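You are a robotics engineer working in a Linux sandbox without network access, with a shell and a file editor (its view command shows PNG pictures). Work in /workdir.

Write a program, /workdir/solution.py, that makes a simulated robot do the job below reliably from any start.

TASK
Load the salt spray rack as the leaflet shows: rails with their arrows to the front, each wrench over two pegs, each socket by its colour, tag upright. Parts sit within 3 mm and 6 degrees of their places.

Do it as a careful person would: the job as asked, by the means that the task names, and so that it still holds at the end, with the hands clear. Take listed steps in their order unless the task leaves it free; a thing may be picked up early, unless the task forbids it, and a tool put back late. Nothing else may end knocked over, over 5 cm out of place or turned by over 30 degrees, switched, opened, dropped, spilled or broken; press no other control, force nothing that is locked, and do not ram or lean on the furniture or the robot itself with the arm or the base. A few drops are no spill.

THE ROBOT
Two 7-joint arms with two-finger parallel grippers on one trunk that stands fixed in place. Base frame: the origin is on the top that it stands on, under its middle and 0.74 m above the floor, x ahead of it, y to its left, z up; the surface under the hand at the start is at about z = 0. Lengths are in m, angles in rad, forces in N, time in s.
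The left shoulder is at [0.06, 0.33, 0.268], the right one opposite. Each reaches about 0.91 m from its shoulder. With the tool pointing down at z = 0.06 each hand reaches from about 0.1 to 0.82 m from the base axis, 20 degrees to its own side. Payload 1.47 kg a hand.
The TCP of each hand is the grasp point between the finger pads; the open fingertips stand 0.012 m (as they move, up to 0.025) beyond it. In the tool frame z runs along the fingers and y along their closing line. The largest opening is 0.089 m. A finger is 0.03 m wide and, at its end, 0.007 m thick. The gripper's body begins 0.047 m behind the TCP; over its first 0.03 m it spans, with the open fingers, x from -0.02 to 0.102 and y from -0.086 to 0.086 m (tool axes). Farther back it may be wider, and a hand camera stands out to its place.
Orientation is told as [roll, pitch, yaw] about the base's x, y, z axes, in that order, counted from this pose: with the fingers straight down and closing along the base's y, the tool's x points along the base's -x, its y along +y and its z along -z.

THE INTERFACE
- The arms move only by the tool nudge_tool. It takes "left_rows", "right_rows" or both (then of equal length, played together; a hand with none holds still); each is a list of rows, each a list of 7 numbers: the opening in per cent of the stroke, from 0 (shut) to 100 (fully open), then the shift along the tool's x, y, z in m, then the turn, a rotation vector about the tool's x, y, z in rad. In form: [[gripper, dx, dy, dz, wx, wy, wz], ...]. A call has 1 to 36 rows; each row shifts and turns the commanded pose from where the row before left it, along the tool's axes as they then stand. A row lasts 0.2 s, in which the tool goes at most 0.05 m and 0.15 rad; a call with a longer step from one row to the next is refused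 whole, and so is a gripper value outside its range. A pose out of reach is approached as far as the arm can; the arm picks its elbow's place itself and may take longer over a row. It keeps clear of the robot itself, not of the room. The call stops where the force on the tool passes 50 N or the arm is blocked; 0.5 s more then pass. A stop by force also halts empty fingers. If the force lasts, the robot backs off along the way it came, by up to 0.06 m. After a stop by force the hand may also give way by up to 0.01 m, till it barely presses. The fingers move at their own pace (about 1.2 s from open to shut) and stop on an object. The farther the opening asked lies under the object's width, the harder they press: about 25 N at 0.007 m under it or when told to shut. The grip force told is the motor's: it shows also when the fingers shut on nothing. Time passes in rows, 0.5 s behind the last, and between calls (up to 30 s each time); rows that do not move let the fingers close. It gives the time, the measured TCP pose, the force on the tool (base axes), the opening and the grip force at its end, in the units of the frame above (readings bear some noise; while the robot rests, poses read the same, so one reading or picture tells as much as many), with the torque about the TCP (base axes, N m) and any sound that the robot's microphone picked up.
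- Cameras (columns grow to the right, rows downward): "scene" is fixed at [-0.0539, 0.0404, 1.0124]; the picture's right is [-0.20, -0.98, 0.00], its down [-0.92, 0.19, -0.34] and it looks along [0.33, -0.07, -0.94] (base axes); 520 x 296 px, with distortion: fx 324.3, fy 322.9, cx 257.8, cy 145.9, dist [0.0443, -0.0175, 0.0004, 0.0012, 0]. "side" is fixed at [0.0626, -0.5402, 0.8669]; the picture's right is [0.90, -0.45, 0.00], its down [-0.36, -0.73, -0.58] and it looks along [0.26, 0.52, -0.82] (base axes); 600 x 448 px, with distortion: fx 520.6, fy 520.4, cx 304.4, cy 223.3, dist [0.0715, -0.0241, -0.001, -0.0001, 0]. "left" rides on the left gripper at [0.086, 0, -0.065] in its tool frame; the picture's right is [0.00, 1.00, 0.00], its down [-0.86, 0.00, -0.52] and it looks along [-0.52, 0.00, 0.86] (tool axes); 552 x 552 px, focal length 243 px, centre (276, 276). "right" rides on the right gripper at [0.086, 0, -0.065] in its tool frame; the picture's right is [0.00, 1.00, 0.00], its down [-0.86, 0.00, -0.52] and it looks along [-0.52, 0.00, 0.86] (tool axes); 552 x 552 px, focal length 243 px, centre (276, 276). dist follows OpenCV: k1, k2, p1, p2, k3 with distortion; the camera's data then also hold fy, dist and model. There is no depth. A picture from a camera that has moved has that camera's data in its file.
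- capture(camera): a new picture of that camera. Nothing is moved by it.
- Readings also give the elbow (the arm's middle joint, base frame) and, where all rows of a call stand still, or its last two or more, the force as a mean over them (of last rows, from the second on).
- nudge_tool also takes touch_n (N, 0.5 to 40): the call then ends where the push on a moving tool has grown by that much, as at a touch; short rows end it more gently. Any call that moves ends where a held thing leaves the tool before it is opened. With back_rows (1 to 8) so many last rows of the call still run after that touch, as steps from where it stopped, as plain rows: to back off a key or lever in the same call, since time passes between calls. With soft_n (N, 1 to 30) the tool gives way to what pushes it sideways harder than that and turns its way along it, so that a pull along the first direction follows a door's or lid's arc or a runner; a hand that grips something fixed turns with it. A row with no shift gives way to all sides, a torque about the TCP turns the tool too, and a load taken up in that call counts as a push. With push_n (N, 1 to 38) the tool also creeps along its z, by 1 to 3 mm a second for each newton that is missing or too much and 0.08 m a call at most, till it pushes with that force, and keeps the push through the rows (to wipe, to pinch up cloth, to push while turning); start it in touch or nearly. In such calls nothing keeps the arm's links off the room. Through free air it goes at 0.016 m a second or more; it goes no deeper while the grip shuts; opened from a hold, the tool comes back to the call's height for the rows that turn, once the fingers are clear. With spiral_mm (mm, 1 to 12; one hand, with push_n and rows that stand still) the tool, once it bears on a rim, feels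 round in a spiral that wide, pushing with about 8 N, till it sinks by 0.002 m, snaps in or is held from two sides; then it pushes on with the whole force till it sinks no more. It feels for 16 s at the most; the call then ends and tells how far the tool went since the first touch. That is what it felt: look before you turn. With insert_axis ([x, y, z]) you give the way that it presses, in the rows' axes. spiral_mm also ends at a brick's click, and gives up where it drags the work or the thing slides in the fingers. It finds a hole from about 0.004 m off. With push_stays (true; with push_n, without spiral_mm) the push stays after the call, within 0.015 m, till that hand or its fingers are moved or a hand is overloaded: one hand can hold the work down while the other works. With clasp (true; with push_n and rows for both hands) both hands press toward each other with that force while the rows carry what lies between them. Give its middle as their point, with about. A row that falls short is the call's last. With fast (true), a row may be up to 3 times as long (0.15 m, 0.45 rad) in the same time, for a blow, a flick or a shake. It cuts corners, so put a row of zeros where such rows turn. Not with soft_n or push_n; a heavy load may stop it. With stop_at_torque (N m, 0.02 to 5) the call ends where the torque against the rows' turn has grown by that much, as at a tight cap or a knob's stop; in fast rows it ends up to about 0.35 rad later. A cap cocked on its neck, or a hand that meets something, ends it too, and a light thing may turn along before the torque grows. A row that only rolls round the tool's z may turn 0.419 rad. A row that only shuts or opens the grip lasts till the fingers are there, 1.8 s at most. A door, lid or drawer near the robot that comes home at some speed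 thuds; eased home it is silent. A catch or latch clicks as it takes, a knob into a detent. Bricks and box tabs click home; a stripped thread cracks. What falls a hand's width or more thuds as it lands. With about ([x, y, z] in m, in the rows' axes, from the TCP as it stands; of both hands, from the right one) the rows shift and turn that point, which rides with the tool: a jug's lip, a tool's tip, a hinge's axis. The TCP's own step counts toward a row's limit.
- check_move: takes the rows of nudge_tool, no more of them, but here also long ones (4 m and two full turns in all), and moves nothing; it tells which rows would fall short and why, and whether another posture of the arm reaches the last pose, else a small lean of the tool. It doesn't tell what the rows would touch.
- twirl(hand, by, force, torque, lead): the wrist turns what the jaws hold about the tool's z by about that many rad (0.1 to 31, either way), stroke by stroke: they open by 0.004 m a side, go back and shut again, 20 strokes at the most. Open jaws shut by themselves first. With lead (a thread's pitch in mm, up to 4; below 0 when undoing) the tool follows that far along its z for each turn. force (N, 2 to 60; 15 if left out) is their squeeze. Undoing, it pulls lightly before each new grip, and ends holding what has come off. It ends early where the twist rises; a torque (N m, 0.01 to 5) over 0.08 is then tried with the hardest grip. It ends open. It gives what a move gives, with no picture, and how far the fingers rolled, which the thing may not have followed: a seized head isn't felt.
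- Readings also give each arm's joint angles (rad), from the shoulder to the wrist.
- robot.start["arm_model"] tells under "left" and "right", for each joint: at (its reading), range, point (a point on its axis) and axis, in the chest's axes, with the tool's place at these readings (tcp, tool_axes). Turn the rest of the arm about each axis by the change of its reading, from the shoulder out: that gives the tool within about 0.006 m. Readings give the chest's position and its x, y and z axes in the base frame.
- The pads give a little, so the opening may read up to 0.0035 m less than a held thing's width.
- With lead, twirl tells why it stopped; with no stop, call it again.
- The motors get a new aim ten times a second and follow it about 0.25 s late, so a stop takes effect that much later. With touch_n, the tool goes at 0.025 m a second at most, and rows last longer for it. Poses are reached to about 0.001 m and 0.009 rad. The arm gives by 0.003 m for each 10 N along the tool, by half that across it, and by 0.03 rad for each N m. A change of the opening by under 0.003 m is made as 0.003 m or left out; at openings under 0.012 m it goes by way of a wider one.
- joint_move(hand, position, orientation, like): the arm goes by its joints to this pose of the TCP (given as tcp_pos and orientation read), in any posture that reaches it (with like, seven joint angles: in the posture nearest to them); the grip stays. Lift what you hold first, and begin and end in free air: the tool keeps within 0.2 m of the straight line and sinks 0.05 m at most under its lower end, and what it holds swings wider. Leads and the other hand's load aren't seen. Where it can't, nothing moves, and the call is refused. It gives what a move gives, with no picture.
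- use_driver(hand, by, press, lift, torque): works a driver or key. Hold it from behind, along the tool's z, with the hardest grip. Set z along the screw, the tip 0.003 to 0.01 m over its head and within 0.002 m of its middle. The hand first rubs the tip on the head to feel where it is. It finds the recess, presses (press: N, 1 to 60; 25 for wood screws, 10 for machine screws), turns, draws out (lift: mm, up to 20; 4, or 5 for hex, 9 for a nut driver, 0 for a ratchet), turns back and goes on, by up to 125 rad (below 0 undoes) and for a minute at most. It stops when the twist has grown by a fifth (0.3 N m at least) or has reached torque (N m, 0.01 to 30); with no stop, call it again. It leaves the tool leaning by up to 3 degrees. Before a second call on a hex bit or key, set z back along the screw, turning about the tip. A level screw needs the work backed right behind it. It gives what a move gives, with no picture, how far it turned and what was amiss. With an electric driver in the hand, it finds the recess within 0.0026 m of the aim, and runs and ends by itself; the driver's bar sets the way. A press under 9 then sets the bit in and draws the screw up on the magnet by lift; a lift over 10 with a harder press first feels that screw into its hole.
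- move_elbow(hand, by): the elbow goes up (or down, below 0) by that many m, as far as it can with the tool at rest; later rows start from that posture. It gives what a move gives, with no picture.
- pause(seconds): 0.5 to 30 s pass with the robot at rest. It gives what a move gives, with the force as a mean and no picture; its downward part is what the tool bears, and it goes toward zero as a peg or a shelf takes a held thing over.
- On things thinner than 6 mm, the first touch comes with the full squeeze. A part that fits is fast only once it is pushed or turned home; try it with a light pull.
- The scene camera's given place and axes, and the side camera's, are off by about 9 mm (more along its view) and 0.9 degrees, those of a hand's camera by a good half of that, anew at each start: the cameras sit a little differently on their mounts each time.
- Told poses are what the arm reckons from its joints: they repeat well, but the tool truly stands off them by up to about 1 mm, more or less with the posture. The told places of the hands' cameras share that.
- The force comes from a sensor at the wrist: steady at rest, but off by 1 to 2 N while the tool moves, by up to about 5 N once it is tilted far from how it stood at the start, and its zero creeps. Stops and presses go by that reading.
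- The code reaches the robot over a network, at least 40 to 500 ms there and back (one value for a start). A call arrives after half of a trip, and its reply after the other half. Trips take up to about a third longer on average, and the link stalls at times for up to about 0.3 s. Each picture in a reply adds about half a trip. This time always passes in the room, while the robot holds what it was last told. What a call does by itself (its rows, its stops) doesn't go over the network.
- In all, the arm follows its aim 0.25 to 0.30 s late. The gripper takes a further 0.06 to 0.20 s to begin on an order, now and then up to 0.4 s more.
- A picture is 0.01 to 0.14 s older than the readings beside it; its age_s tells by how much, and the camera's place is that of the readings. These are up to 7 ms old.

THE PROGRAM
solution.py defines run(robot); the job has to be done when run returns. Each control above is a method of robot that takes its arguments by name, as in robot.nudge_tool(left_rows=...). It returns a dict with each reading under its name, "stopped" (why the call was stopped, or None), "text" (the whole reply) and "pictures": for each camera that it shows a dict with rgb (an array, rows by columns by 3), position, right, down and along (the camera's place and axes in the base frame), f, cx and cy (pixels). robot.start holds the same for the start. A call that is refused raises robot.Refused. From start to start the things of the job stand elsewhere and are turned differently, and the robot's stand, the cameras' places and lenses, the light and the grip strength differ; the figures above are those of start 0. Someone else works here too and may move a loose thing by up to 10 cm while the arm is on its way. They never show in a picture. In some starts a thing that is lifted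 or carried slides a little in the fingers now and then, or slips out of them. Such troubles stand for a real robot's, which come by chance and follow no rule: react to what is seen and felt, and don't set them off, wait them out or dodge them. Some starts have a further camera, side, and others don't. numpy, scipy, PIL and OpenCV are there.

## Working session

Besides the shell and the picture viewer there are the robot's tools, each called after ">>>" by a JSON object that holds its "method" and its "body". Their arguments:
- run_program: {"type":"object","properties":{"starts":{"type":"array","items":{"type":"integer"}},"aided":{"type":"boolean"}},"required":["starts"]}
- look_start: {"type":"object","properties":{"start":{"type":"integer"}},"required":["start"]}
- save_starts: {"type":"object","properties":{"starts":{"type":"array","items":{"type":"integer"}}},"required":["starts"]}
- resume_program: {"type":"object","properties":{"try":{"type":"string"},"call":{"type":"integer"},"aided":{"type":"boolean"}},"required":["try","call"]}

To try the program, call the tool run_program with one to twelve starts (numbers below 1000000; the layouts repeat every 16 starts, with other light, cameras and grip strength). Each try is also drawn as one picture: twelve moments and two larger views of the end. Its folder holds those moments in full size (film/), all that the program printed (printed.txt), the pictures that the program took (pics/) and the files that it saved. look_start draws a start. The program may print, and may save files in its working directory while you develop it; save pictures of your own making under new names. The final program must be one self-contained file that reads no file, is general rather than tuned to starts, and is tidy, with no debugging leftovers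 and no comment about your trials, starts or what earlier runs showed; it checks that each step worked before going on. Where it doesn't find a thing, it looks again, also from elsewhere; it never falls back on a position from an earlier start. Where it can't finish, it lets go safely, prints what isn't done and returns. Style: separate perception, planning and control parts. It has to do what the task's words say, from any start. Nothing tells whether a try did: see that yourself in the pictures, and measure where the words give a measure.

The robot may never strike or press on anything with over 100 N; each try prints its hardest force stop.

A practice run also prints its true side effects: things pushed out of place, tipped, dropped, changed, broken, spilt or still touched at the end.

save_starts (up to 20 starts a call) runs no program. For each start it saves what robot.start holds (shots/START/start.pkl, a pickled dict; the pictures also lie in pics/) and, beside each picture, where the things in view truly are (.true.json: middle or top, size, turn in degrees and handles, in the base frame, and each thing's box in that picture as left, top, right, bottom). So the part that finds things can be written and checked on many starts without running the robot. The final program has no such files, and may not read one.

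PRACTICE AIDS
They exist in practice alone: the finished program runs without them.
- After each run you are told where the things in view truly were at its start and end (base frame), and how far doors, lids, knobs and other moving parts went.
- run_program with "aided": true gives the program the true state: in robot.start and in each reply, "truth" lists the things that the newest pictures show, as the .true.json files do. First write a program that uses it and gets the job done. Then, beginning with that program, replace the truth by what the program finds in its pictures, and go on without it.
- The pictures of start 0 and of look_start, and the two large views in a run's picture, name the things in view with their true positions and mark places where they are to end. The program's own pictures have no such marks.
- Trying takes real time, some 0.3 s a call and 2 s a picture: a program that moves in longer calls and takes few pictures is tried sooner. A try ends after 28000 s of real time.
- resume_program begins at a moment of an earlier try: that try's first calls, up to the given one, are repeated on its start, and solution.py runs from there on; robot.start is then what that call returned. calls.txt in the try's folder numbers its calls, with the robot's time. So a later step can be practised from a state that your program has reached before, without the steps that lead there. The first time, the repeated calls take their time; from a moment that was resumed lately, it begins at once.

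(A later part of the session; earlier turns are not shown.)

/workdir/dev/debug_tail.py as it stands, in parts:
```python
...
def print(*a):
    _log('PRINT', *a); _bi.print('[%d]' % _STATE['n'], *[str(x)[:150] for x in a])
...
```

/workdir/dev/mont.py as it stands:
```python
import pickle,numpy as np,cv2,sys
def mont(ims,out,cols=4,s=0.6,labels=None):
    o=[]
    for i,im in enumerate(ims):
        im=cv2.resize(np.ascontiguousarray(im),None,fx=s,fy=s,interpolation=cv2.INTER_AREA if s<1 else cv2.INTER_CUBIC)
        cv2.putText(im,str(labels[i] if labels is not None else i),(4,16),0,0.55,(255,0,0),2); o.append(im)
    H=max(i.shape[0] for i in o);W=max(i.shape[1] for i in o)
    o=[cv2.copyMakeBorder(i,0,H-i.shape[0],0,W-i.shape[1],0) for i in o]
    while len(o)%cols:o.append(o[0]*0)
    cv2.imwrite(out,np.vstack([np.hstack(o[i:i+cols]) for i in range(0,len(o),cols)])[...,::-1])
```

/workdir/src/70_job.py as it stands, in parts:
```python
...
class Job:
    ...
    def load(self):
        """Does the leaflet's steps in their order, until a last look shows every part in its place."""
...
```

```bash
cd /workdir && cat src/50_plan.py
```

```text
# ======================================================================================
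# Planning: arm postures, grasps and routes
# ======================================================================================

HOVER = 0.08                            # the hand looks from this far over a grasp, and arrives there
RELAY = 7                               # the cost of setting a part down on its way
DRAG = 0.04                             # how far a part is drawn out of a corner
TIGHT, FAR = 1.1 * MM, 0.04             # the least room that the hand needs, and the most that counts


class Reach:
    """What one arm can do. Its twist is the roll of the wrist: 0 with the camera on the far side."""

    def __init__(self, side):
        self.sign = 1 if side == 'left' else -1
        self.shoulder = np.array([0.06, 0.33 * self.sign, 0.268])
        self.barred = []                # poses that have proved to be of no use

    def polar(self, point):
        x, y = point[:2] - self.shoulder[:2]
        return np.hypot(x, y), np.arctan2(y, x)

    def point(self, radius, azimuth, height):
        return np.array([*self.shoulder[:2] + radius * np.array([np.cos(azimuth), np.sin(azimuth)]), height])

    def posture(self, tool):
        """The wrist's azimuth, its twist, and the tool's lean in the axes of its yaw."""
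        lean = unit(np.cross(-Z, tool[:3, 2])) * angle_between(-Z, tool[:3, 2])
        yaw = yaw_of(turn(-lean) @ tool[:3, :3] @ DOWN)
        _, azimuth = self.polar(apply(tool, (0, 0, -0.247)))
        return azimuth, wrap(yaw - azimuth - np.pi), turn((0, 0, -yaw)) @ lean

    def tool(self, position, azimuth, twist, lean=(0, 0, 0)):
        yaw = azimuth + np.pi + twist
        return tool_pose(position, yaw, turn((0, 0, yaw)) @ lean)

    def strain(self, tool):
        """The cost of the posture at that pose, which grows toward the arm's limits."""
        azimuth, twist, _ = self.posture(tool)
        outward = np.array([np.cos(azimuth), np.sin(azimuth), 0])
        wrist = apply(tool, (0, 0, -0.247)) - 0.076 * unit(outward - (outward @ tool[:3, 2]) * tool[:3, 2])
        span = np.linalg.norm(wrist - self.shoulder)
        forearm = np.linspace(self.shoulder, apply(tool, (0, 0, -0.247)), 12)[:, :2]
        margins = np.array([(span - 0.115) / 0.07, (0.632 - span) / 0.04, (2.85 - abs(twist)) / 0.6,
                            (2.3 - abs(azimuth)) / 0.3, ((wrist - self.shoulder) @ outward - 0.103) / 0.03,
                            (np.linalg.norm(forearm - MAST, axis=1).min() - 0.12) / 0.05,
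                            (np.linalg.norm(forearm - self.shoulder[:2] * (1, -1), axis=1).min() - 0.19) / 0.08])
        if margins.min() < 0 or any(close_to(tool, other, 0.02, 0.2) for other in self.barred):
            return np.inf
        return 0.05 * abs(twist) + 4 * (span < 0.165) + 2 * (np.clip(1 - margins, 0, 1) ** 2).sum()

    def arc(self, a, b):
        """Poses on the way from a to b: round the shoulder, and twisting within the wrist's range."""
        ends = [np.hstack([*self.polar(tool[:3, 3]), tool[2, 3], *self.posture(tool)]) for tool in (a, b)]
        radius, azimuth, height, wrist_azimuth, twist, *lean = ends[1] - ends[0]
        length = np.linalg.norm([radius, azimuth * max(ends[0][0], ends[1][0]), height])
        count = int(max(length / 0.042, np.hypot(wrist_azimuth + twist, np.linalg.norm(lean)) / 0.135)) + 1
        return [self.tool(self.point(*mix[:3]), mix[3], mix[4], mix[5:]) for mix in np.linspace(*ends, count + 1)[1:]]


def cloud_of(points):
    return np.ascontiguousarray(points.T, np.float32)


def room(cloud, frame, boxes):
    """The least distance from the boxes, set in a frame, to the points in the cloud's columns."""
    frame, boxes = np.float32(inverse(frame)), np.float32(boxes)[..., None]
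    local = frame[:3, :3] @ cloud + frame[:3, 3:]
    local = local.compress(((local > boxes.min((0, 1)) - FAR) & (local < boxes.max((0, 1)) + FAR)).all(0), axis=1)
    outside = np.maximum(np.maximum(boxes[:, 0] - local, local - boxes[:, 1]), 0)
    return float(np.einsum('bkp,bkp->bp', outside, outside).min(initial=FAR ** 2)) ** 0.5


def lowest(frame, boxes):
    return frame[2, 3] + (boxes * frame[2, :3]).min(1).sum(1).min()


@dataclass(eq=False)
class Grasp:
    tool: np.ndarray                    # in the part's frame
    width: float                        # 0 if the fingertips only press on the part
    gap: float                          # the opening with which the fingers come and go
    cost: float = 0.0


@cache
def skin_of(kind):
    return cloud_of(kind.shape.skin[::2])


@cache
def grasps_of(kind):
    grasps = []
    for grip, sign, pitch in itertools.product(kind.grips, (1, -1), np.arange(0, 360, 15) * DEG):
        y, width = sign * np.array(grip.axis, float), grip.width * MM
        z = turn(y * pitch) @ (X if y[2] else -Z)
        centred = pose(np.multiply(grip.middle, MM), np.c_[np.cross(y, z), y, z])
        for (rank, depth), offset in itertools.product(enumerate(grip.depths), grip.offsets):
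            tool = centred @ pose((offset * MM, 0, depth * MM - fingertip(width)))
            if room(skin_of(kind), tool, hand_boxes(width + 6 * MM)) > 2 * MM:
                cost = grip.cost + 0.8 * rank + abs(offset) / 10
                grasps += [Grasp(tool, width, max(width + spare * MM, 13 * MM), cost + extra)
                           for spare, extra in ((13, 0), (6.5, 0.8))]
    return grasps


@lru_cache(20000)
def clears(kind, grasp, up):
    """Whether the open hand gets past the part itself as it comes and goes along `up`, in the tool's axes."""
    return all(room(skin_of(kind), grasp.tool @ pose(np.multiply(up, height)), hand_boxes(grasp.gap)) > 1.8 * MM
               for height in (7 * MM, 15 * MM, 30 * MM))


def awkwardness(tools):
    """The cost of each pose's lean; most of all, the fingers should close along a level line."""
    lean, slant = np.arccos(np.clip(-tools[..., 2, 2], -1, 1)), np.abs(tools[..., 2, 1])
    return np.where((lean < 63 * DEG) & (slant < 0.6), 3 * lean ** 2 + 10 * slant ** 2, np.inf)


@dataclass(eq=False)
class Move:
    """A part picked up and put down by one arm."""
    reach: Reach
    part: Thing
    grasp: Grasp
    goal: np.ndarray
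    cost: float
    final: bool = True                  # or is it only set down, to be taken anew?

    @property
    def pick(self):
        return self.part.pose @ self.grasp.tool

    @property
    def place(self):
        return self.goal @ self.grasp.tool


def cheapest(moves):
    return min((move for move in moves if move and move.cost < np.inf), key=lambda move: move.cost, default=None)


class Planner:
    """Plans for the scene as it stands, but for the part that is to be moved."""

    def __init__(self, scene, part=None):
        self.part, self.rack = part, scene.rack
        self.cloud = cloud_of(np.vstack([body.skin for body in (*scene.others(part), scene.surroundings)]))
        self.floor = min(0, apply(part.pose, part.shape.corners)[:, 2].min()) if part else 0
        self.costs = {}

    def cost(self, reach, tool, grasp):
        """The cost of coming down to that pose with the fingers open, and of closing them there in plain sight."""
        key = (reach.sign, grasp.gap, *(tool[:3].ravel() * 4000 + 0.37).astype(int))
        if key not in self.costs:
            boxes = np.vstack([hand_boxes(grasp.gap), finger_boxes(grasp.width)[:2]])
            floor = lowest(tool, boxes) - self.floor
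            cost = reach.strain(tool) + reach.strain(raised(tool, HOVER)) if floor > TIGHT else np.inf
            for height, wanted in ((0, 9 * MM), (HOVER / 2, 15 * MM), (HOVER, 20 * MM)):
                if cost < np.inf:
                    spare = min(room(self.cloud, raised(tool, height), boxes), floor + height)
                    cost += 5 * max(0, 1 - spare / wanted) ** 2 if spare > TIGHT else np.inf
            if cost < np.inf and ROBOT.shape.hides(raised(tool, -0.02)[None, :3, 3], apply(tool, LENS), 3 * MM)[0]:
                cost = np.inf
            self.costs[key] = cost
        clear = self.costs[key] < np.inf and clears(self.part.kind, grasp, tuple(tool[2, :3].round(2)))
        return self.costs[key] if clear else np.inf

    def best_move(self, start, goals, hands):
        """The cheapest move from a start to one of the (pose, cost) goals, by one of the (reach, pose, cost) hands."""
        if not goals:
            return None
        best, limit, grasps = None, np.inf, grasps_of(self.part.kind)
        tools, (ends, end_costs) = np.array([grasp.tool for grasp in grasps]), map(np.array, zip(*goals))
        bounds = ((awkwardness(start @ tools) + [grasp.cost for grasp in grasps])[:, None]
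                  + awkwardness(ends @ tools[:, None]) + end_costs)
        for index, (reach, now, extra) in itertools.product(np.argsort(bounds.min(1)), hands):
            if bounds[index].min() >= limit:
                break
            grasp, pick = grasps[index], start @ tools[index]
            so_far = extra + self.cost(reach, pick, grasp) + 0.25 * angle_of(inverse(now) @ pick) ** 0.5
            for end in np.argsort(bounds[index]):
                if (cost := so_far + bounds[index, end]) >= limit:
                    break
                place = ends[end] @ grasp.tool
                cost += self.cost(reach, place, grasp) + 0.1 * angle_of(inverse(pick) @ place)
                if cost < limit:
                    best, limit = Move(reach, self.part, grasp, ends[end], cost), cost
        return best

    def stops(self):
        """Poses in which the part can be set down for a while: near the rack, with much room around."""
        kind, clutter = self.part.kind, KDTree(self.cloud[:2].T)
        spots = np.array(list(itertools.product(np.arange(0.15, 0.6, 0.025), np.arange(-0.45, 0.55, 0.025))))
        worth = (np.minimum(clutter.query(spots)[0], kind.shape.radius + 0.06)
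                 - 0.08 * np.linalg.norm(spots - self.rack.pose[:2, 3], axis=1))
        stops, roll = [], flat_pose(0, 0, 0, 0 if kind.period else np.arctan2(*self.part.pose[2, :2]))
        for _ in range(4):
            spot = spots[worth.argmax()]
            worth[np.linalg.norm(spots - spot, axis=1) < 0.15] = -1
            stops += [flat_pose(*spot, 0, yaw) @ rest @ roll for rest in kind.rests([0])
                      for yaw in np.arange(8 if kind.period or abs(rest[2, 2]) < 0.99 else 1) * np.pi / 4]
        return [stop for stop in stops if clutter.query(apply(stop, kind.shape.skin[::9])[:, :2])[0].min() > 0.015]

    def set_down(self, stops, hands):
        if move := self.best_move(self.part.pose, stops, hands):
            move.final = False
        return move

    def aside(self, hands):
        """A move that takes the part out of the way, and leaves it as near to upright as it can."""
        return self.set_down([(stop, 4 * angle_between(stop[:3, 2], Z) ** 2) for stop in self.stops()], hands)

    def plan(self, goal, hands):
        """The part's move to its goal or, if there is no easy one, to a spot from where it can be taken on."""
        kind = self.part.kind
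        goals = [(goal @ flat_pose(0, 0, 0, yaw), 0 if kind.as_shown(yaw) else 3) for yaw in kind.turns]
        moves = [self.best_move(self.part.pose, goals, hands)]
        if not (moves[0] and moves[0].cost < 2 * RELAY) and self.aside(hands):
            for _ in range(3):
                goals = [(stop, RELAY + onward.cost) for stop in self.stops()
                         if (onward := self.best_move(stop, goals, hands))]
                moves.append(self.set_down(goals, hands))
                if any(moves):
                    break
        return cheapest(moves)

    def drag(self, hands):
        """A move in which the shut fingertips press on the part and draw it into the open, or tip it over."""
        part, skin, moves = self.part, self.part.skin[::2], []
        top = skin[np.linalg.norm((skin - part.middle)[:, :2], axis=1) < 15 * MM, 2].max() + 2 * MM
        beside = KDTree(self.cloud[:, self.cloud[2] > skin[:, 2].min() + 2.5 * MM].T)
        for heading in np.arange(0, 360, 15) * DEG:
            way = turn(heading * Z) @ X
            spare = np.array([beside.query(skin + length * way)[0].min() for length in np.linspace(0, DRAG, 9)])
            hindrance = (2000 * np.maximum(min(spare[0], 3 * MM) - spare, 0).sum() - 300 * min(spare[-1], 0.02)
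                         - 2 * abs(way @ part.pose[:3, 2]))
            for (reach, _, extra), quarter, lean, ahead in itertools.product(hands, range(4), (0, 0.4), (0, 6 * MM)):
                sideways = turn(reach.polar(part.middle)[1] * Z) @ Y
                tool = tool_pose(part.middle, heading + quarter * np.pi / 2, lean * sideways)
                tips = apply(tool, [(x, y, fingertip(SHUT)) for x in (-0.015, 0.015) for y in (-0.008, 0.008)])
                touch = tips[tips[:, 2] < tips[:, 2].min() + MM].mean(0)
                tool = shifted(tool, (*part.middle[:2], top) + ahead * way - touch)
                grasp = Grasp(inverse(part.pose) @ tool, 0, SHUT)
                cost = sum(self.cost(reach, shifted(tool, share * DRAG * way), grasp) for share in (0, 0.5, 1))
                cost += hindrance + extra + 8 * lean + 300 * ahead
                moves.append(Move(reach, part, grasp, shifted(part.pose, DRAG * way), cost, False))
        return cheapest(moves)

    def route(self, reach, start, end, gap, held=None):
        """Poses from start to end that keep the hand, and the part that it holds, well clear of things."""
        def cost_of(tool):
            spare = room(self.cloud, tool, hand_boxes(gap))
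            if held is not None:
                corners = self.part.shape.corners
                spare = min(spare, room(self.cloud, tool @ held, np.array([(corners.min(0), corners.max(0))])))
            return min(0.02 * reach.strain(tool), 10) + 0.02 + (1 - spare / FAR) ** 2 + 30 * (spare < 5 * MM)

        best, limit = None, np.inf
        for height, detour in itertools.product((0, 0.14, 0.17, 0.21, 0.26, 0.32), (False, True)):
            stations = [raised(tool, max(0, height - tool[2, 3])) for tool in (start, end)]
            if detour:
                azimuth = np.mean([reach.polar(tool[:3, 3])[1] for tool in stations])
                middle = reach.point(0.33, azimuth, max(tool[2, 3] for tool in stations))
                stations[1:1] = [reach.tool(middle, azimuth, *reach.posture(tool)[1:]) for tool in stations]
            path = [stations[0], *(tool for a, b in zip(stations, stations[1:]) for tool in reach.arc(a, b))]
            cost = 3 * height + detour
            for tool in path:
                cost += cost_of(tool) if cost < limit else 0
            if cost < limit:
                best, limit = [*path, end], cost
        return best

    def vantage(self, reach, spot, height, twist):
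        """A pose from where the hand's camera looks down on the spot, as near to the wish as is safe."""
        radius, azimuth = reach.polar(spot)
        for rise, back in itertools.product((0, 0.05, 0.1, 0.16), (0, 0.05, 0.1, -0.05)):
            tool = reach.tool(reach.point(np.clip(radius, 0.29, 0.6) - back, azimuth, height + rise), azimuth, twist)
            tool = shifted(tool, -0.035 * tool[:3, 0])
            if reach.strain(tool) < 2.5 and room(self.cloud, tool, hand_boxes(STROKE)) > 0.03:
                return tool


def next_move(scene, step, parts, hands):
    """The best move for one of the step's parts. Loose parts that are in the way are moved aside first."""
    def aside(body, margin):
        gaps = {other: body.shape.clearance(apply(inverse(body.pose), other.skin)).min()
                for other in scene.loose_parts() if other.kind is not step.kind}
        moves = (Planner(scene, other).aside(hands) for other in sorted(gaps, key=gaps.get) if gaps[other] < margin)
        return next(filter(None, moves), None)

    goal = Body(step.kind.shape, scene.goal(step))
    return (aside(goal, 2 * MM) or cheapest(Planner(scene, part).plan(goal.pose, hands) for part in parts)
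            or aside(parts[0], 0.03) or aside(goal, 0.04) or Planner(scene, parts[0]).drag(hands))
```

```bash
cd /workdir && export OMP_NUM_THREADS=1 && python3 - <<'EOF'
import sys,glob,json,cv2,numpy as np
sys.path.insert(0,'dev')
from mont import mont
def crop(f,P,r=0.045):
    p=json.load(open(f[:-4]+'.json')); im=cv2.imread(f)[...,::-1]
    R=np.array([p['right'],p['down'],p['along']]); c=R@(np.array(P)-p['position'])
    if c[2]<0.03: return None
    u,v=p['cx']+p['f']*c[0]/c[2],p['cy']+p['f']*c[1]/c[2]; s=int(p['f']*r/c[2])
    if not(s<u<552-s and s<v<430): return None
    return cv2.resize(np.ascontiguousarray(im[int(v)-s:int(v)+s,int(u)-s:int(u)+s]),(240,240),interpolation=cv2.INTER_CUBIC), np.array(p['position'])-P
ims=[];lab=[]
for f in sorted(glob.glob('runs/028_start127/pics/*.png')):
    n=int(f.split('/')[-1][:3])
    if n>=298:
        r=crop(f,np.array([0.336,-0.074,0.037]))
        if r: ims.append(r[0]); lab.append('%d dx%.2f dy%.2f'%(n,r[1][0],r[1][1]))
print(lab)
mont(ims,'v/a.png',5,1.0,lab)
EOF
```

```text
['298 dx-0.00 dy-0.08', '343 dx0.04 dy0.16', '345 dx0.06 dy0.08', '347 dx-0.02 dy0.09']
```

View /workdir/v/a.png

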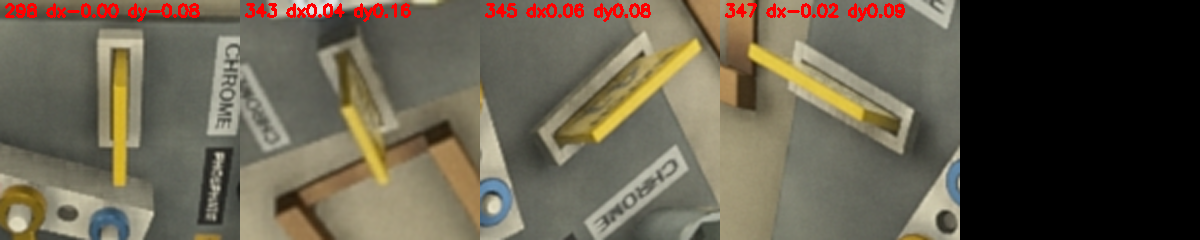

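```bash
cd /workdir && export OMP_NUM_THREADS=1 && cat > dev/tagfaces.py <<'EOF'
import sys,glob,json,cv2,numpy as np
sys.path.insert(0,'dev')
from mont import mont
T={'027_start120':(.46,.297,-112),'027_start121':(.378,.302,-82),'027_start122':(.452,.43,-92),'027_start123':(.436,.348,-103),'027_start124':(.4,.334,-92),'027_start125':(.426,.208,-71),
'028_start126':(.39,.325,-92),'028_start127':(.41,.382,-101),'028_start128':(.4,.287,-77),'028_start129':(.463,.23,-87),'028_start130':(.433,.341,-79),'028_start131':(.451,.271,-108)}
C={1:[],-1:[]}
for d,(x,y,a) in T.items():
    a=np.radians(a); ex=np.array([np.cos(a),np.sin(a),0]); ey=np.array([-np.sin(a),np.cos(a),0]); P=np.array([x,y,.029])
    for f in sorted(glob.glob('runs/%s/pics/*.png'%d)):
        n=int(f.split('/')[-1][:3])
        if n>250 or not f.endswith(('left.png','right.png')): continue
        p=json.load(open(f[:-4]+'.json')); R=np.array([p['right'],p['down'],p['along']]); e=np.array(p['position'])
        s=int(np.sign((e-P)@ey))
        Q=np.array([P+2e-3*s*ey+u*0.03*ex*(-s)+np.array([0,0,v*0.035]) for u,v in ((-1,1),(1,1),(1,-1),(-1,-1))])
        c=(Q-e)@R.T
        if c[:,2].min()<0.03: continue
        uv=np.float32(c[:,:2]/c[:,2:]*p['f']+[p['cx'],p['cy']])
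        if uv.min()<0 or uv[:,0].max()>552 or uv[:,1].max()>330: continue
        C[s].append((abs(cv2.contourArea(uv)),f,uv))
ims=[];lab=[]
for s in (1,-1):
    for area,f,uv in sorted(C[s],key=lambda t:-t[0])[:5]:
        H=cv2.getPerspectiveTransform(uv,np.float32([(0,0),(240,0),(240,280),(0,280)]))
        ims.append(cv2.warpPerspective(cv2.imread(f),H,(240,280),flags=cv2.INTER_CUBIC)[...,::-1]); lab.append('face %+d %s'%(s,f[14:17]+f[22:26]))
mont(ims,'v/a.png',5,1.0,lab)
EOF
python3 dev/tagfaces.py
```

```text
(no output)
```

View /workdir/v/a.png

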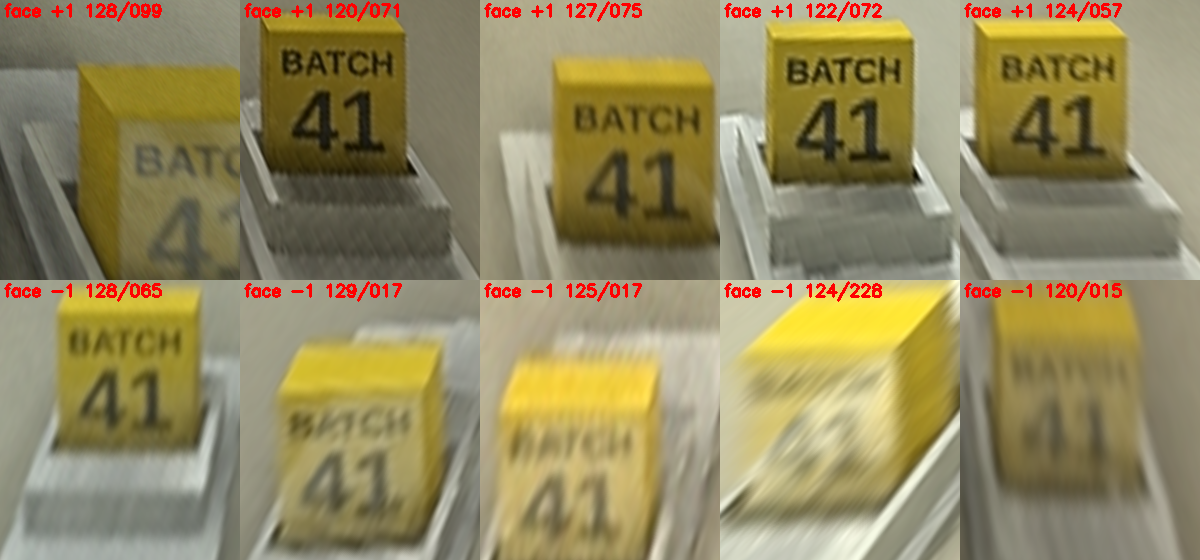

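```bash
cd /workdir && cat src/30_view.py src/35_search.py; cat dev/lib.py
```

```text
# ======================================================================================
# Perception 1: pictures, and shapes fitted to their edges
# ======================================================================================

# Each paint's ranges of warmth (red over blue), hue (green per warmth) and lightness.
# They are logarithms, counted from the colour of the table.
ANY = (-9, 9)
PAINTS = {'blue': ((-9, -0.27), ANY, ANY), 'gold': ((0.2, 9), (0.14, 0.8), ANY),
          'orange': ((0.33, 9), (-0.25, 0.1), ANY), 'wood': ((0.18, 0.62), (-0.1, 0.14), ANY),
          'red': ((0.25, 9), (-9, -0.28), ANY), 'black': ((-0.27, 0.18), ANY, (-9, -0.68)),
          'white': ((-0.19, -0.035), ANY, (-0.45, 9)), 'slate': ((-0.27, -0.11), ANY, (-0.6, 0.02)),
          'silver': ((-0.27, 0.09), ANY, (-0.65, 9))}


def within(values, low, high, softness):
    margin = np.minimum((values - low) / softness(low), (high - values) / softness(high))
    return np.clip(margin + 0.5, 0, 1)


def tones_of(image):
    """Warmth, greenness and lightness of each pixel."""
    red, green, blue = np.moveaxis(np.log(image + 8), -1, 0)
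    return np.stack([red - blue, green - (red + blue) / 2, (red + green + blue) / 3], -1)


@dataclass
class Camera:
    """What is learnt about a hand camera: how it truly sits on its mount, and its colour cast."""
    correction: np.ndarray = field(default_factory=pose)
    tints: list = field(default_factory=list)


class View:
    """One picture of a hand camera."""

    def __init__(self, picture, camera, tool, gap):
        self.camera, self.tool, self.gap = camera, tool, gap
        axes = np.c_[picture['right'], picture['down'], picture['along']]
        self.told = pose(picture['position'], Rotation.from_matrix(axes).as_matrix())
        self.focal, self.centre = picture['f'], np.array([picture['cx'], picture['cy']]) - 0.5
        self.image = cv2.GaussianBlur(np.asarray(picture['rgb'], np.float32), (0, 0), 0.7)
        self.mask_hand()
        steps = np.linalg.norm(self.image[:, 1:] - self.image[:, :-1], axis=2)
        self.noise = np.median(steps[self.free[:, 1:] > 0]) + 0.3
        self.paints = {}
        tones = tones_of(self.image[self.free > 0][::7])
        self.dull = tones[(np.abs(tones[:, 0] - 0.15) < 0.25) & (tones[:, 2] > 4.2)]
        if self.eye[2] > 0.3 and len(self.dull):
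            table = np.abs(self.dull[:, 0] - np.percentile(self.dull[:, 0], 72)) < 0.04
            camera.tints.append(np.median(self.dull[table, :2], axis=0))

    @property
    def pose(self):
        return self.told @ self.camera.correction

    @property
    def eye(self):
        return self.pose[:3, 3]

    def paint(self, colour):
        """How well each pixel has that paint's colour, from 0 to 255.

        Tones count from the table's, which is the warmest of the large dull surfaces.
        """
        if colour not in self.paints:
            tint = np.median(self.camera.tints, axis=0)
            table = np.abs(self.dull[:, 0] - tint[0]) < 0.04
            lightness = np.median(self.dull[table, 2]) if table.sum() > 500 else np.log(185)
            warmth, green, light = np.moveaxis(tones_of(self.image) - np.float32([*tint, lightness]), -1, 0)
            warmths, hues, lights = PAINTS[colour]
            self.paints[colour] = np.uint8(255 * within(warmth, *warmths, lambda bound: 0.03 + 0.3 * abs(bound))
                                           * within(green / np.maximum(warmth, 0.25), *hues, lambda bound: 0.1)
                                           * within(light, *lights, lambda bound: 0.15))
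        return self.paints[colour]

    def pixels(self, local):
        """Projects points given in the camera's frame."""
        return local[..., :2] / np.maximum(local[..., 2:], 1e-3) * self.focal + self.centre

    def project(self, points):
        return self.pixels(apply(inverse(self.pose), points))

    def mask(self, corners):
        """Takes a convex solid, as far as it lies before the camera, out of the free part of the picture."""
        depths = (corners - self.eye) @ self.pose[:3, 2] - 0.01
        cuts = [(corners[a] * depths[b] - corners[b] * depths[a]) / (depths[b] - depths[a])
                for a, b in itertools.product(np.flatnonzero(depths <= 0), np.flatnonzero(depths > 0))]
        if depths.max() > 0:
            hull = cv2.convexHull(self.project(np.vstack([corners[depths > 0], *cuts])).astype(np.int32))
            cv2.fillConvexPoly(self.free, hull, 0)
            cv2.polylines(self.free, [hull], True, 0, 5)

    def mask_hand(self):
        """Marks the part of the picture that the hand's own fingers and body leave free."""
        self.free = np.zeros(self.image.shape[:2], np.uint8)
        self.free[3:-3, 3:-3] = 1
        for box in (*finger_boxes(self.gap), *PALM):
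            self.mask(apply(self.tool, list(itertools.product(*box.T))))

    def without(self, bodies):
        """The view with these bodies masked, so that nothing else is taken to be where they are."""
        view = copy.copy(self)
        view.free = self.free.copy()
        for corners in (apply(body.pose, hull) for body in bodies for hull in body.shape.hulls):
            view.mask(corners)
        return view

    def shows(self, points, blockers=()):
        """Which points lie in the free part of the picture, with none of the bodies before them."""
        column, row = np.clip(np.rint(self.project(points)), 0, len(self.free) - 1).astype(int).T
        shown = self.free[row, column] > 0
        for body in blockers:
            if shown.any() and body.near_sight(points[shown], self.eye):
                local = inverse(body.pose)
                shown[shown] = ~body.shape.hides(apply(local, points[shown]), apply(local, self.eye), 0.4 * MM)
        return shown

    def crossings(self, pixels, normals, reach):
        """Offsets and strengths (0 to 1) of the edges that cross each normal within the reach."""
        offsets = np.arange(-reach - 1, reach + 1.1, 0.5)
        lines = pixels[:, None] + offsets[:, None] * normals[:, None]
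        sideways = normals[:, None, ::-1] * (1, -1)
        left, middle, right = (sample(self.image, lines + k * sideways) for k in (-1, 0, 1))
        profile = (left + middle + right) / 3
        slope = np.linalg.norm(profile[:, 2:] - profile[:, :-2], axis=2)
        aslant = np.linalg.norm(left - right, axis=2)[:, 2:-2] / 2
        before, here, after = slope[:, :-2], slope[:, 1:-1], slope[:, 2:]
        peak = (here > before) & (here >= after) & (here > 1.5 * self.noise)
        offsets = offsets[2:-2] + 0.25 * (before - after) / np.where(peak, before - 2 * here + after, -1)
        strength = here ** 2 / (here ** 2 + (3 * self.noise) ** 2 + 4 * aslant ** 2)
        return np.where(peak, offsets, 0), np.where(peak, strength, 0)


def sample(image, pixels, interpolation=cv2.INTER_CUBIC):
    pixels = np.asarray(pixels, np.float32)
    return cv2.remap(image, pixels[..., 0], pixels[..., 1], interpolation, borderMode=cv2.BORDER_REPLICATE)


@dataclass(eq=False)
class Body:
    """A shape at a place."""
    shape: Shape
    pose: np.ndarray

    @property
    def middle(self):
        return apply(self.pose, self.shape.middle)

    @property
    def skin(self):
        return apply(self.pose, self.shape.skin)

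    def near_sight(self, points, eye):
        """Whether the body may stand between the eye and any of the points."""
        centre = self.middle - eye
        rays = points - eye
        along = np.clip(rays @ centre / (rays ** 2).sum(1), 0, 1)
        return np.linalg.norm(centre - along[:, None] * rays, axis=1).min() < self.shape.radius


class Match:
    """A body's visible edges in one view, with the picture's edges that lie near them."""

    def __init__(self, body, view, reach, blockers=()):
        eye = apply(inverse(body.pose), view.eye)
        points, tangents, real = body.shape.edges_from(eye)
        real[real] = view.shows(apply(body.pose, points[real]), blockers)
        real[real] = ~body.shape.hides(points[real], eye)
        self.points, self.tangents = apply(body.pose, points[real]), tangents[real]
        self.size = len(self.points)
        if not self.size:
            return
        local = apply(inverse(view.pose), self.points)
        pixels = view.pixels(local)
        stride = view.project(apply(body.pose, points[real] + MM * tangents[real])) - pixels
        normals = unit(stride)[:, ::-1] * (1, -1)
        self.weight = np.minimum(1, np.linalg.norm(stride, axis=1) * body.shape.spacing / 2.5)
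        self.offsets, self.strength = view.crossings(pixels, normals, reach)
        slope = np.c_[normals, -(normals * local[:, :2]).sum(1) / local[:, 2]] * view.focal / local[:, 2:]
        self.slope = slope @ view.pose[:3, :3].T

    def rates(self, frame):
        """Pixels that each edge point moves across its edge as the body shifts and turns in a frame."""
        slope = self.slope @ frame[:3, :3]
        return np.c_[slope, np.cross(apply(inverse(frame), self.points), slope)]

    def pull(self, moved, blur):
        """Where the picture's edges draw the points, once they have moved so far, and how firmly."""
        near = self.strength * np.exp(-0.5 * ((self.offsets - moved[:, None]) / blur) ** 2)
        total = near.sum(1)
        return (near * self.offsets).sum(1) / (total + 1e-9), self.weight * total / (total + 0.25)

    def support(self):
        """The summed strength of the picture's edges that lie on the body's."""
        return self.weight @ (self.strength * np.exp(-0.5 * (self.offsets / 0.9) ** 2)).max(1)


def as_seen(body, view):
    """The edges of the body that face the view, each drawn to where the picture shows it."""
    shape, match = Shape(spacing=body.shape.spacing), Match(body, view, 2)
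    shape.corners = body.shape.corners
    if match.size:
        nearness = match.strength * np.exp(-0.5 * match.offsets ** 2)
        offsets = match.offsets[np.arange(match.size), nearness.argmax(1)] * (nearness.max(1) > 0.25)
        points = match.points + match.slope * (offsets / (match.slope ** 2).sum(1))[:, None]
        shape.points, shape.tangents = apply(inverse(body.pose), points), match.tangents
    return shape


def settle(matches, rates, slack, spent, reach):
    """The step of the unknowns that lays the matches on their edges, and the spread that is left.

    The unknowns are held within their slack, of which earlier steps have spent a part.
    """
    step, prior = np.zeros(len(slack)), np.diag(1 / np.square(slack))
    for blur in np.geomspace(reach / 1.7, max(reach / 4, 0.6), 7):
        normal, drive = prior.copy(), -prior @ spent
        for match, rate in zip(matches, rates):
            goal, weight = match.pull(rate @ step, blur)
            normal += rate.T @ (rate * weight[:, None]) / blur ** 2
            drive += rate.T @ (weight * goal) / blur ** 2
        step = np.linalg.solve(normal, drive)
    return step, np.linalg.inv(normal)


def stepped(step):
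    return pose(step[:3], turn(step[3:]))


def slack_of(shift, tilt, lift=None, spin=None):
    """Slack in mm and degrees: level shift, tilt, rise and turn about z."""
    lift, spin = shift if lift is None else lift, tilt if spin is None else spin
    return np.maximum(np.r_[np.array([shift, shift, lift]) * MM, np.array([tilt, tilt, spin]) * DEG], 1e-6)


def fit(body, views, slack, reaches=(4, 2.5, 2), blockers=(), axes=None, riders=()):
    """The body, moved within the slack (along the given axes) to where the views show it and its riders."""
    group, spent = [body, *riders], np.zeros(6)
    for reach in reaches:
        matches = [Match(member, view, reach, [*blockers, *(other for other in group if other is not member)])
                   for member, view in itertools.product(group, views)]
        matches = [match for match in matches if match.size]
        frame = pose(group[0].middle, axes)
        step, _ = settle(matches, [match.rates(frame) for match in matches], slack, spent, reach)
        group = [Body(member.shape, frame @ stepped(step) @ inverse(frame) @ member.pose) for member in group]
        spent += step
    return group[0]


def calibrate(bodies, views, reaches):
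    """Moves the bodies on the table and corrects the cameras' mounts until all views agree."""
    cameras = list({id(view.camera): view.camera for view in views}.values())
    groups = [*bodies, *cameras, *views]
    slack = np.concatenate([slack_of(20, 0, 0, 5)] * len(bodies) + [slack_of(5, 0.6)] * len(cameras)
                           + [slack_of(0.06, 0.005)] * len(views))
    column = {id(group): slice(6 * k, 6 * k + 6) for k, group in enumerate(groups)}
    for reach in reaches:
        matches, rates = [], []
        for body, view in itertools.product(bodies, views):
            match = Match(body, view, reach, [other for other in bodies if other is not body])
            if match.size:
                rate = np.zeros((match.size, len(slack)))
                rate[:, column[id(body)]] = match.rates(pose(body.pose[:3, 3]))
                rate[:, column[id(view)]] = rate[:, column[id(view.camera)]] = -match.rates(view.pose)
                matches.append(match)
                rates.append(rate)
        step, _ = settle(matches, rates, slack, 0 * slack, reach)
        for body in bodies:
            own = step[column[id(body)]]
            body.pose = pose(body.pose[:3, 3] + own[:3], turn(own[3:]) @ body.pose[:3, :3])
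        for camera in cameras:
            camera.correction = camera.correction @ stepped(step[column[id(camera)]])
    for view in views:
        view.mask_hand()


# ======================================================================================
# Perception 2: searching the table for a thing
# ======================================================================================

class Mosaic:
    """The views laid over each other on a level grid. At a thing's own heights they agree on it."""

    def __init__(self, views, area, cell):
        self.views, self.cell = views, cell
        self.origin = np.array(area[0], float)
        self.size = tuple(int(count) for count in (np.array(area[1]) - self.origin) / cell + 1)
        self.images = [np.uint8(cv2.GaussianBlur(view.image, (0, 0), 0.3 * cell * view.focal / view.eye[2]) + 0.5)
                       for view in views]
        self.layers = {}

    def laid(self, view, image, height):
        corner = np.c_[(self.cell, 0, 0), (0, self.cell, 0), (*self.origin, height) - view.eye]
        lens = np.array([[view.focal, 0, view.centre[0]], [0, view.focal, view.centre[1]], [0, 0, 1]])
        return cv2.warpPerspective(image, lens @ view.pose[:3, :3].T @ corner, self.size,
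                                   flags=cv2.INTER_LINEAR | cv2.WARP_INVERSE_MAP)

    def shares(self, height):
        """Each view's share in each cell, out of 255: near views count most."""
        if (height, 'shares') not in self.layers:
            x, y = (self.origin[k] + self.cell * np.arange(self.size[k], dtype=np.float32) for k in (0, 1))
            weights = []
            for view in self.views:
                seen = cv2.erode(self.laid(view, view.free, height), None) * (view.eye[2] > height + 0.03)
                reach = (x - view.eye[0]) ** 2 + (y[:, None] - view.eye[1]) ** 2 + (height - view.eye[2]) ** 2
                weights.append((seen / reach).astype(np.float32))
            self.layers[height, 'shares'] = np.uint8(np.array(weights) * (255 / (sum(weights) + 1.5)))
        return self.layers[height, 'shares']

    def layer(self, height, colour=None):
        """A paint's colour at that height or, with none, the edges as doubled-angle vectors."""
        if (height, colour) not in self.layers:
            total = 0
            for view, image, share in zip(self.views, self.images, self.shares(height)):
                share = np.float32(share) / 255
                if colour:
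                    total += share / 255 * self.laid(view, view.paint(colour), height)
                    continue
                flat = self.laid(view, image, height)
                dx, dy = (cv2.Sobel(flat, cv2.CV_32F, *order, scale=1 / 8) for order in ((1, 0), (0, 1)))
                xx, yy, xy = (cv2.transform(a * b, np.ones((1, 3))) for a, b in ((dx, dx), (dy, dy), (dx, dy)))
                total += share / (xx + yy + 120) * np.array([xx - yy, 2 * xy])
            self.layers[height, colour] = total
        return self.layers[height, colour]

    def template(self, shape, rest):
        """What shows of a resting shape from above: (point, layer, weight, edge's angle) for each mark."""
        eye = apply(inverse(rest), (0, 0, 50))
        points, tangents, real = shape.edges_from(eye)
        real &= ~shape.hides(points, eye) & (np.abs(tangents @ rest[2, :3]) < 0.9)
        groups = [(None, points[real], tangents[real] @ rest[:3, :3].T, 90)]
        if shape.mirrors and abs(rest[2, 2]) < 0.1:
            crest = shape.skin[shape.skin @ rest[2, :3] > 9.5 * MM]
            groups.append((None, crest, np.broadcast_to(rest[:3, 2], crest.shape), 40))
        colours = sorted(set(shape.paint) - {None})
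        groups += [(colour, shape.skin[shape.paint == colour], None, 40 // len(colours)) for colour in colours]
        marks, step = [], 1.5 * self.cell
        for colour, points, tangents, count in groups:
            chosen = np.random.default_rng(0).permutation(len(points))[:count]
            for k, point in zip(chosen, apply(rest, points[chosen])):
                layer = self.layer(step * round(point[2] / step), colour)
                weight = (0.4 / len(colours) if colour else 1) / len(chosen)
                marks.append((point, layer, weight, None if colour else np.arctan2(*tangents[k, 1::-1])))
        return marks

    def places(self, shape, rest, period, count):
        """The most likely poses of a shape that rests in the given way, turned by up to the period."""
        marks = self.template(shape, rest)
        width, height = self.size
        best, best_yaw = np.full((height, width), -1, np.float32), np.zeros((height, width))
        pad = int(max(np.linalg.norm(mark[0][:2]) for mark in marks) / self.cell) + 2
        for yaw in np.linspace(0, period, int(period * max(pad / 2, 7)) + 1, endpoint=False):
            total, spin = np.zeros((height + 2 * pad, width + 2 * pad), np.float32), turn((0, 0, yaw))
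            for point, layer, weight, angle in marks:
                column, row = pad - np.rint((spin @ point)[:2] / self.cell).astype(int)
                window = total[row:row + height, column:column + width]
                if angle is None:
                    cv2.scaleAdd(layer, weight, window, window)
                else:
                    cv2.scaleAdd(layer[0], -weight * np.cos(2 * (angle + yaw)), window, window)
                    cv2.scaleAdd(layer[1], -weight * np.sin(2 * (angle + yaw)), window, window)
            score = total[pad:-pad, pad:-pad]
            best_yaw[score > best] = yaw
            np.maximum(best, score, out=best)
        rows, columns = np.nonzero(best == cv2.dilate(best, np.ones((9, 9))))
        order = np.argsort(-best[rows, columns])[:count]
        return [(best[row, column], flat_pose(*self.origin + self.cell * np.array([column, row]), 0,
                                              best_yaw[row, column]) @ rest)
                for row, column in zip(rows[order], columns[order])]


def likeness(body, views, blockers=()):
    """How well the views show the body's edges and its colours, each from 0 to 1."""
    shape, edges, colours = body.shape, np.array([0, 8.0]), {}
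    step = max(1, len(shape.skin) // 400)
    skin, paint = shape.skin[::step], shape.paint[::step]
    for view in views:
        match = Match(body, view, 2, blockers)
        if not match.size:
            continue
        edges += match.support(), match.weight.sum()
        shown = view.shows(apply(body.pose, skin), blockers)
        shown[shown] = ~shape.hides(skin[shown], apply(inverse(body.pose), view.eye))
        for colour in set(paint[shown]) - {None}:
            pixels = view.project(apply(body.pose, skin[shown & (paint == colour)]))
            cells = pixels // (shape.grain * MM * view.focal / np.linalg.norm(body.middle - view.eye))
            pixels = pixels[np.unique(cells @ (1, 1e4), return_index=True)[1]]      # faces count as large as they look
            colours.setdefault(colour, []).extend(sample(view.paint(colour), [pixels], cv2.INTER_LINEAR)[0] / 255)
    weights = [min(len(values), 15) for values in colours.values()]
    return edges[0] / edges[1], np.dot([np.mean(values) for values in colours.values()], weights) / max(sum(weights), 1)


def printed(body, view, blockers):
    """How plainly the view shows a dark band where the body's print should be; below 0 if it is missing."""
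    points, normals = apply(body.pose, body.shape.print[:, 0]), body.shape.print[:, 1] @ body.pose[:3, :3].T
    rows = points + np.array([-5.5, 5.5, -1, -0.5, 0, 0.5, 1])[:, None, None] * MM * body.pose[:3, 2]
    facing = (unit(view.eye - points) * normals).sum(1) > 0.3
    rows = rows[:, facing & view.shows(rows[0], blockers) & view.shows(rows[1], blockers)]
    if rows.shape[1] < 8:
        return 0
    lightness = np.log(sample(view.image, view.project(rows)).mean((1, 2)) + 8)
    return lightness[:2].min() - lightness[2:].min() - 0.015
import sys,pickle,glob,time,os; sys.path.insert(0,'/workdir/dev')
for _f in sorted(glob.glob('/workdir/src/*.py')): exec(compile(open(_f).read(),_f,'exec'))
from mont import mont
np.set_printoptions(precision=3,suppress=True,linewidth=170)
SURVEYS=sorted(glob.glob('/workdir/runs/01[01]_*/V.pkl'),key=lambda f:int(f.split('start')[1].split('/')[0])%16)
def truth_of(V):
    T={}
    for p in V:
        for t in p['truth'] or []: T[(t['name'],tuple(t['centre']))]=t
    return list(T.values())
def true_pose(t):
    z=0
    if 'wrench' in t['name'] and 'ring' in t['name']: z=0.0165
    if t['name']=='batch tag': z=0.006
    return flat_pose(*t['centre'][:2],z,t['yaw']*DEG)
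def load(f):
    V=pickle.load(open(f,'rb')); cams={'left':Camera(),'right':Camera()}
    views=[View(p,cams[p['side']],p['tool'],p['gap']) for p in V]
    for v,p in zip(views,V): v.rgb=p['rgb']; v.tag=p['tag']; v.side=p['side']
    return views,cams,truth_of(V)
def overlay(view,bodies,z=2,box=None,blockers=None,mask=False):
    im=np.clip(view.rgb if hasattr(view,'rgb') else view.image,0,255).astype('u1').copy()
    if mask: im[view.free==0]=im[view.free==0]//2+(0,0,100)
    im=cv2.resize(im,None,fx=z,fy=z,interpolation=cv2.INTER_CUBIC); U=[]
    for b in bodies:
        m=Match(b,view,2,[o for o in (blockers if blockers is not None else bodies) if o is not b])
        if not m.size: continue
        uv=(view.project(m.points)+.5)*z-.5; U.append(uv)
        s=(m.strength*np.exp(-0.5*(m.offsets/0.9)**2)).max(1)
        for u,g in zip(uv,s): cv2.circle(im,(int(u[0]*16),int(u[1]*16)),12,(0,255,0) if g>0.4 else (255,0,255),-1,cv2.LINE_AA,4)
    if box=='auto' and U:
        U=np.vstack(U); a=np.maximum(U.min(0)-25,0).astype(int); b=(U.max(0)+25).astype(int); return im[a[1]:b[1],a[0]:b[0]]
    if box is not None and box!='auto': return im[box[1]*z:box[3]*z,box[0]*z:box[2]*z]
    return im
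def v6(T): return np.r_[T[:3,3]/MM,rotvec(T)/DEG].round(2)
def loadcal(f):
    views,cams,T=load(f); c,b=pickle.load(open('/workdir/dev/cal.pkl','rb'))[f]
    for k in cams: cams[k].correction=c[k]
    for v in views: v.mask_hand()
    return views,cams,T,b
def load_run(d):
    """records of a debug run, with rgb attached to the captures"""
    d=d if d.startswith('/') else '/workdir/runs/'+d
    R=pickle.load(open(d+'/rec.pkl','rb')); files=sorted((f for f in glob.glob(d+'/pics/*.png') if not os.path.basename(f).startswith('000')),key=lambda f:int(os.path.basename(f).split('_')[0]))
    caps=[r for r in R if r[0]=='capture']
    for r,f in zip(caps,files):
        p=r[2]['pictures'][r[1]['camera']]; p['file']=f
    return R
def rgb_of(R,n):
    p=R[n][2]['pictures'][R[n][1]['camera']]
    if 'rgb' not in p: p['rgb']=cv2.imread(p['file'])[...,::-1].copy()
    return p['rgb']
def crops(R,ns,out,box=(150,170,400,420),s=2,cols=2):
    mont([rgb_of(R,n)[box[1]:box[3],box[0]:box[2]] for n in ns],out,cols,s,ns)
_RUNS={}
def load_case(name):
    C=pickle.load(open('/workdir/dev/cases/%s.pkl'%name,'rb'))
    if C['run'] not in _RUNS: _RUNS[C['run']]=load_run(C['run'])
    R=_RUNS[C['run']]; S=Scene(); T=[S.rack,S.tag_holder]+S.furniture+S.parts
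    for t,p,l,m in zip(T,C['poses'],C['lost'],C['mates']): t.pose,t.lost,t.mates=p,l,[T[k] for k in m]
    cams={k:Camera(c,list(t)) for k,(c,t) in C['cams'].items()}; views=[]
    for n,side,tool,gap in C['views']:
        rgb=rgb_of(R,n); v=View(R[n][2]['pictures'][side],cams[side],tool,float(gap)); v.rgb=rgb; v.n=n; views.append(v)
    return S,views,C['area']
def case_scene(name,after=False):
    """scene of a case with homes; after=True: as the run's search left it"""
    C=pickle.load(open('/workdir/dev/cases/%s.pkl'%name,'rb')); S=Scene(); T=[S.rack,S.tag_holder]+S.furniture+S.parts
    for t,p,l,m,h in zip(T,C['poses'],C['lost'],C['mates'],C.get('homes',C['poses'])): t.pose,t.lost,t.mates,t.home=p,l,[T[k] for k in m],h
    was=[t for t in T if t.lost]
    if after:
        for t,(p,l,f) in zip(T,C['after']):
            if t.lost and not l: t.fallen=True
            t.pose,t.lost,t.slack=p,l,FALLEN if f else RESTING
    return S,C,was
def load_case(name,after=False):
    S,C,was=case_scene(name,after)
    if C['run'] not in _RUNS: _RUNS.clear(); _RUNS[C['run']]=load_run(C['run'])
    R=_RUNS[C['run']]; S.was=was
    cams={k:Camera(c,list(t)) for k,(c,t) in C['cams'].items()}; views=[]
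    for n,side,tool,gap in C['views']:
        rgb=rgb_of(R,n); v=View(R[n][2]['pictures'][side],cams[side],tool,float(gap)); v.rgb=rgb; v.n=n; views.append(v)
    return S,views,C['area']
def case_names(pat='0*'):
    return sorted((os.path.basename(f)[:-4] for f in glob.glob('/workdir/dev/cases/%s.pkl'%pat)),key=lambda s:(s.rsplit('_',1)[0],int(s.rsplit('_',1)[1])))
```

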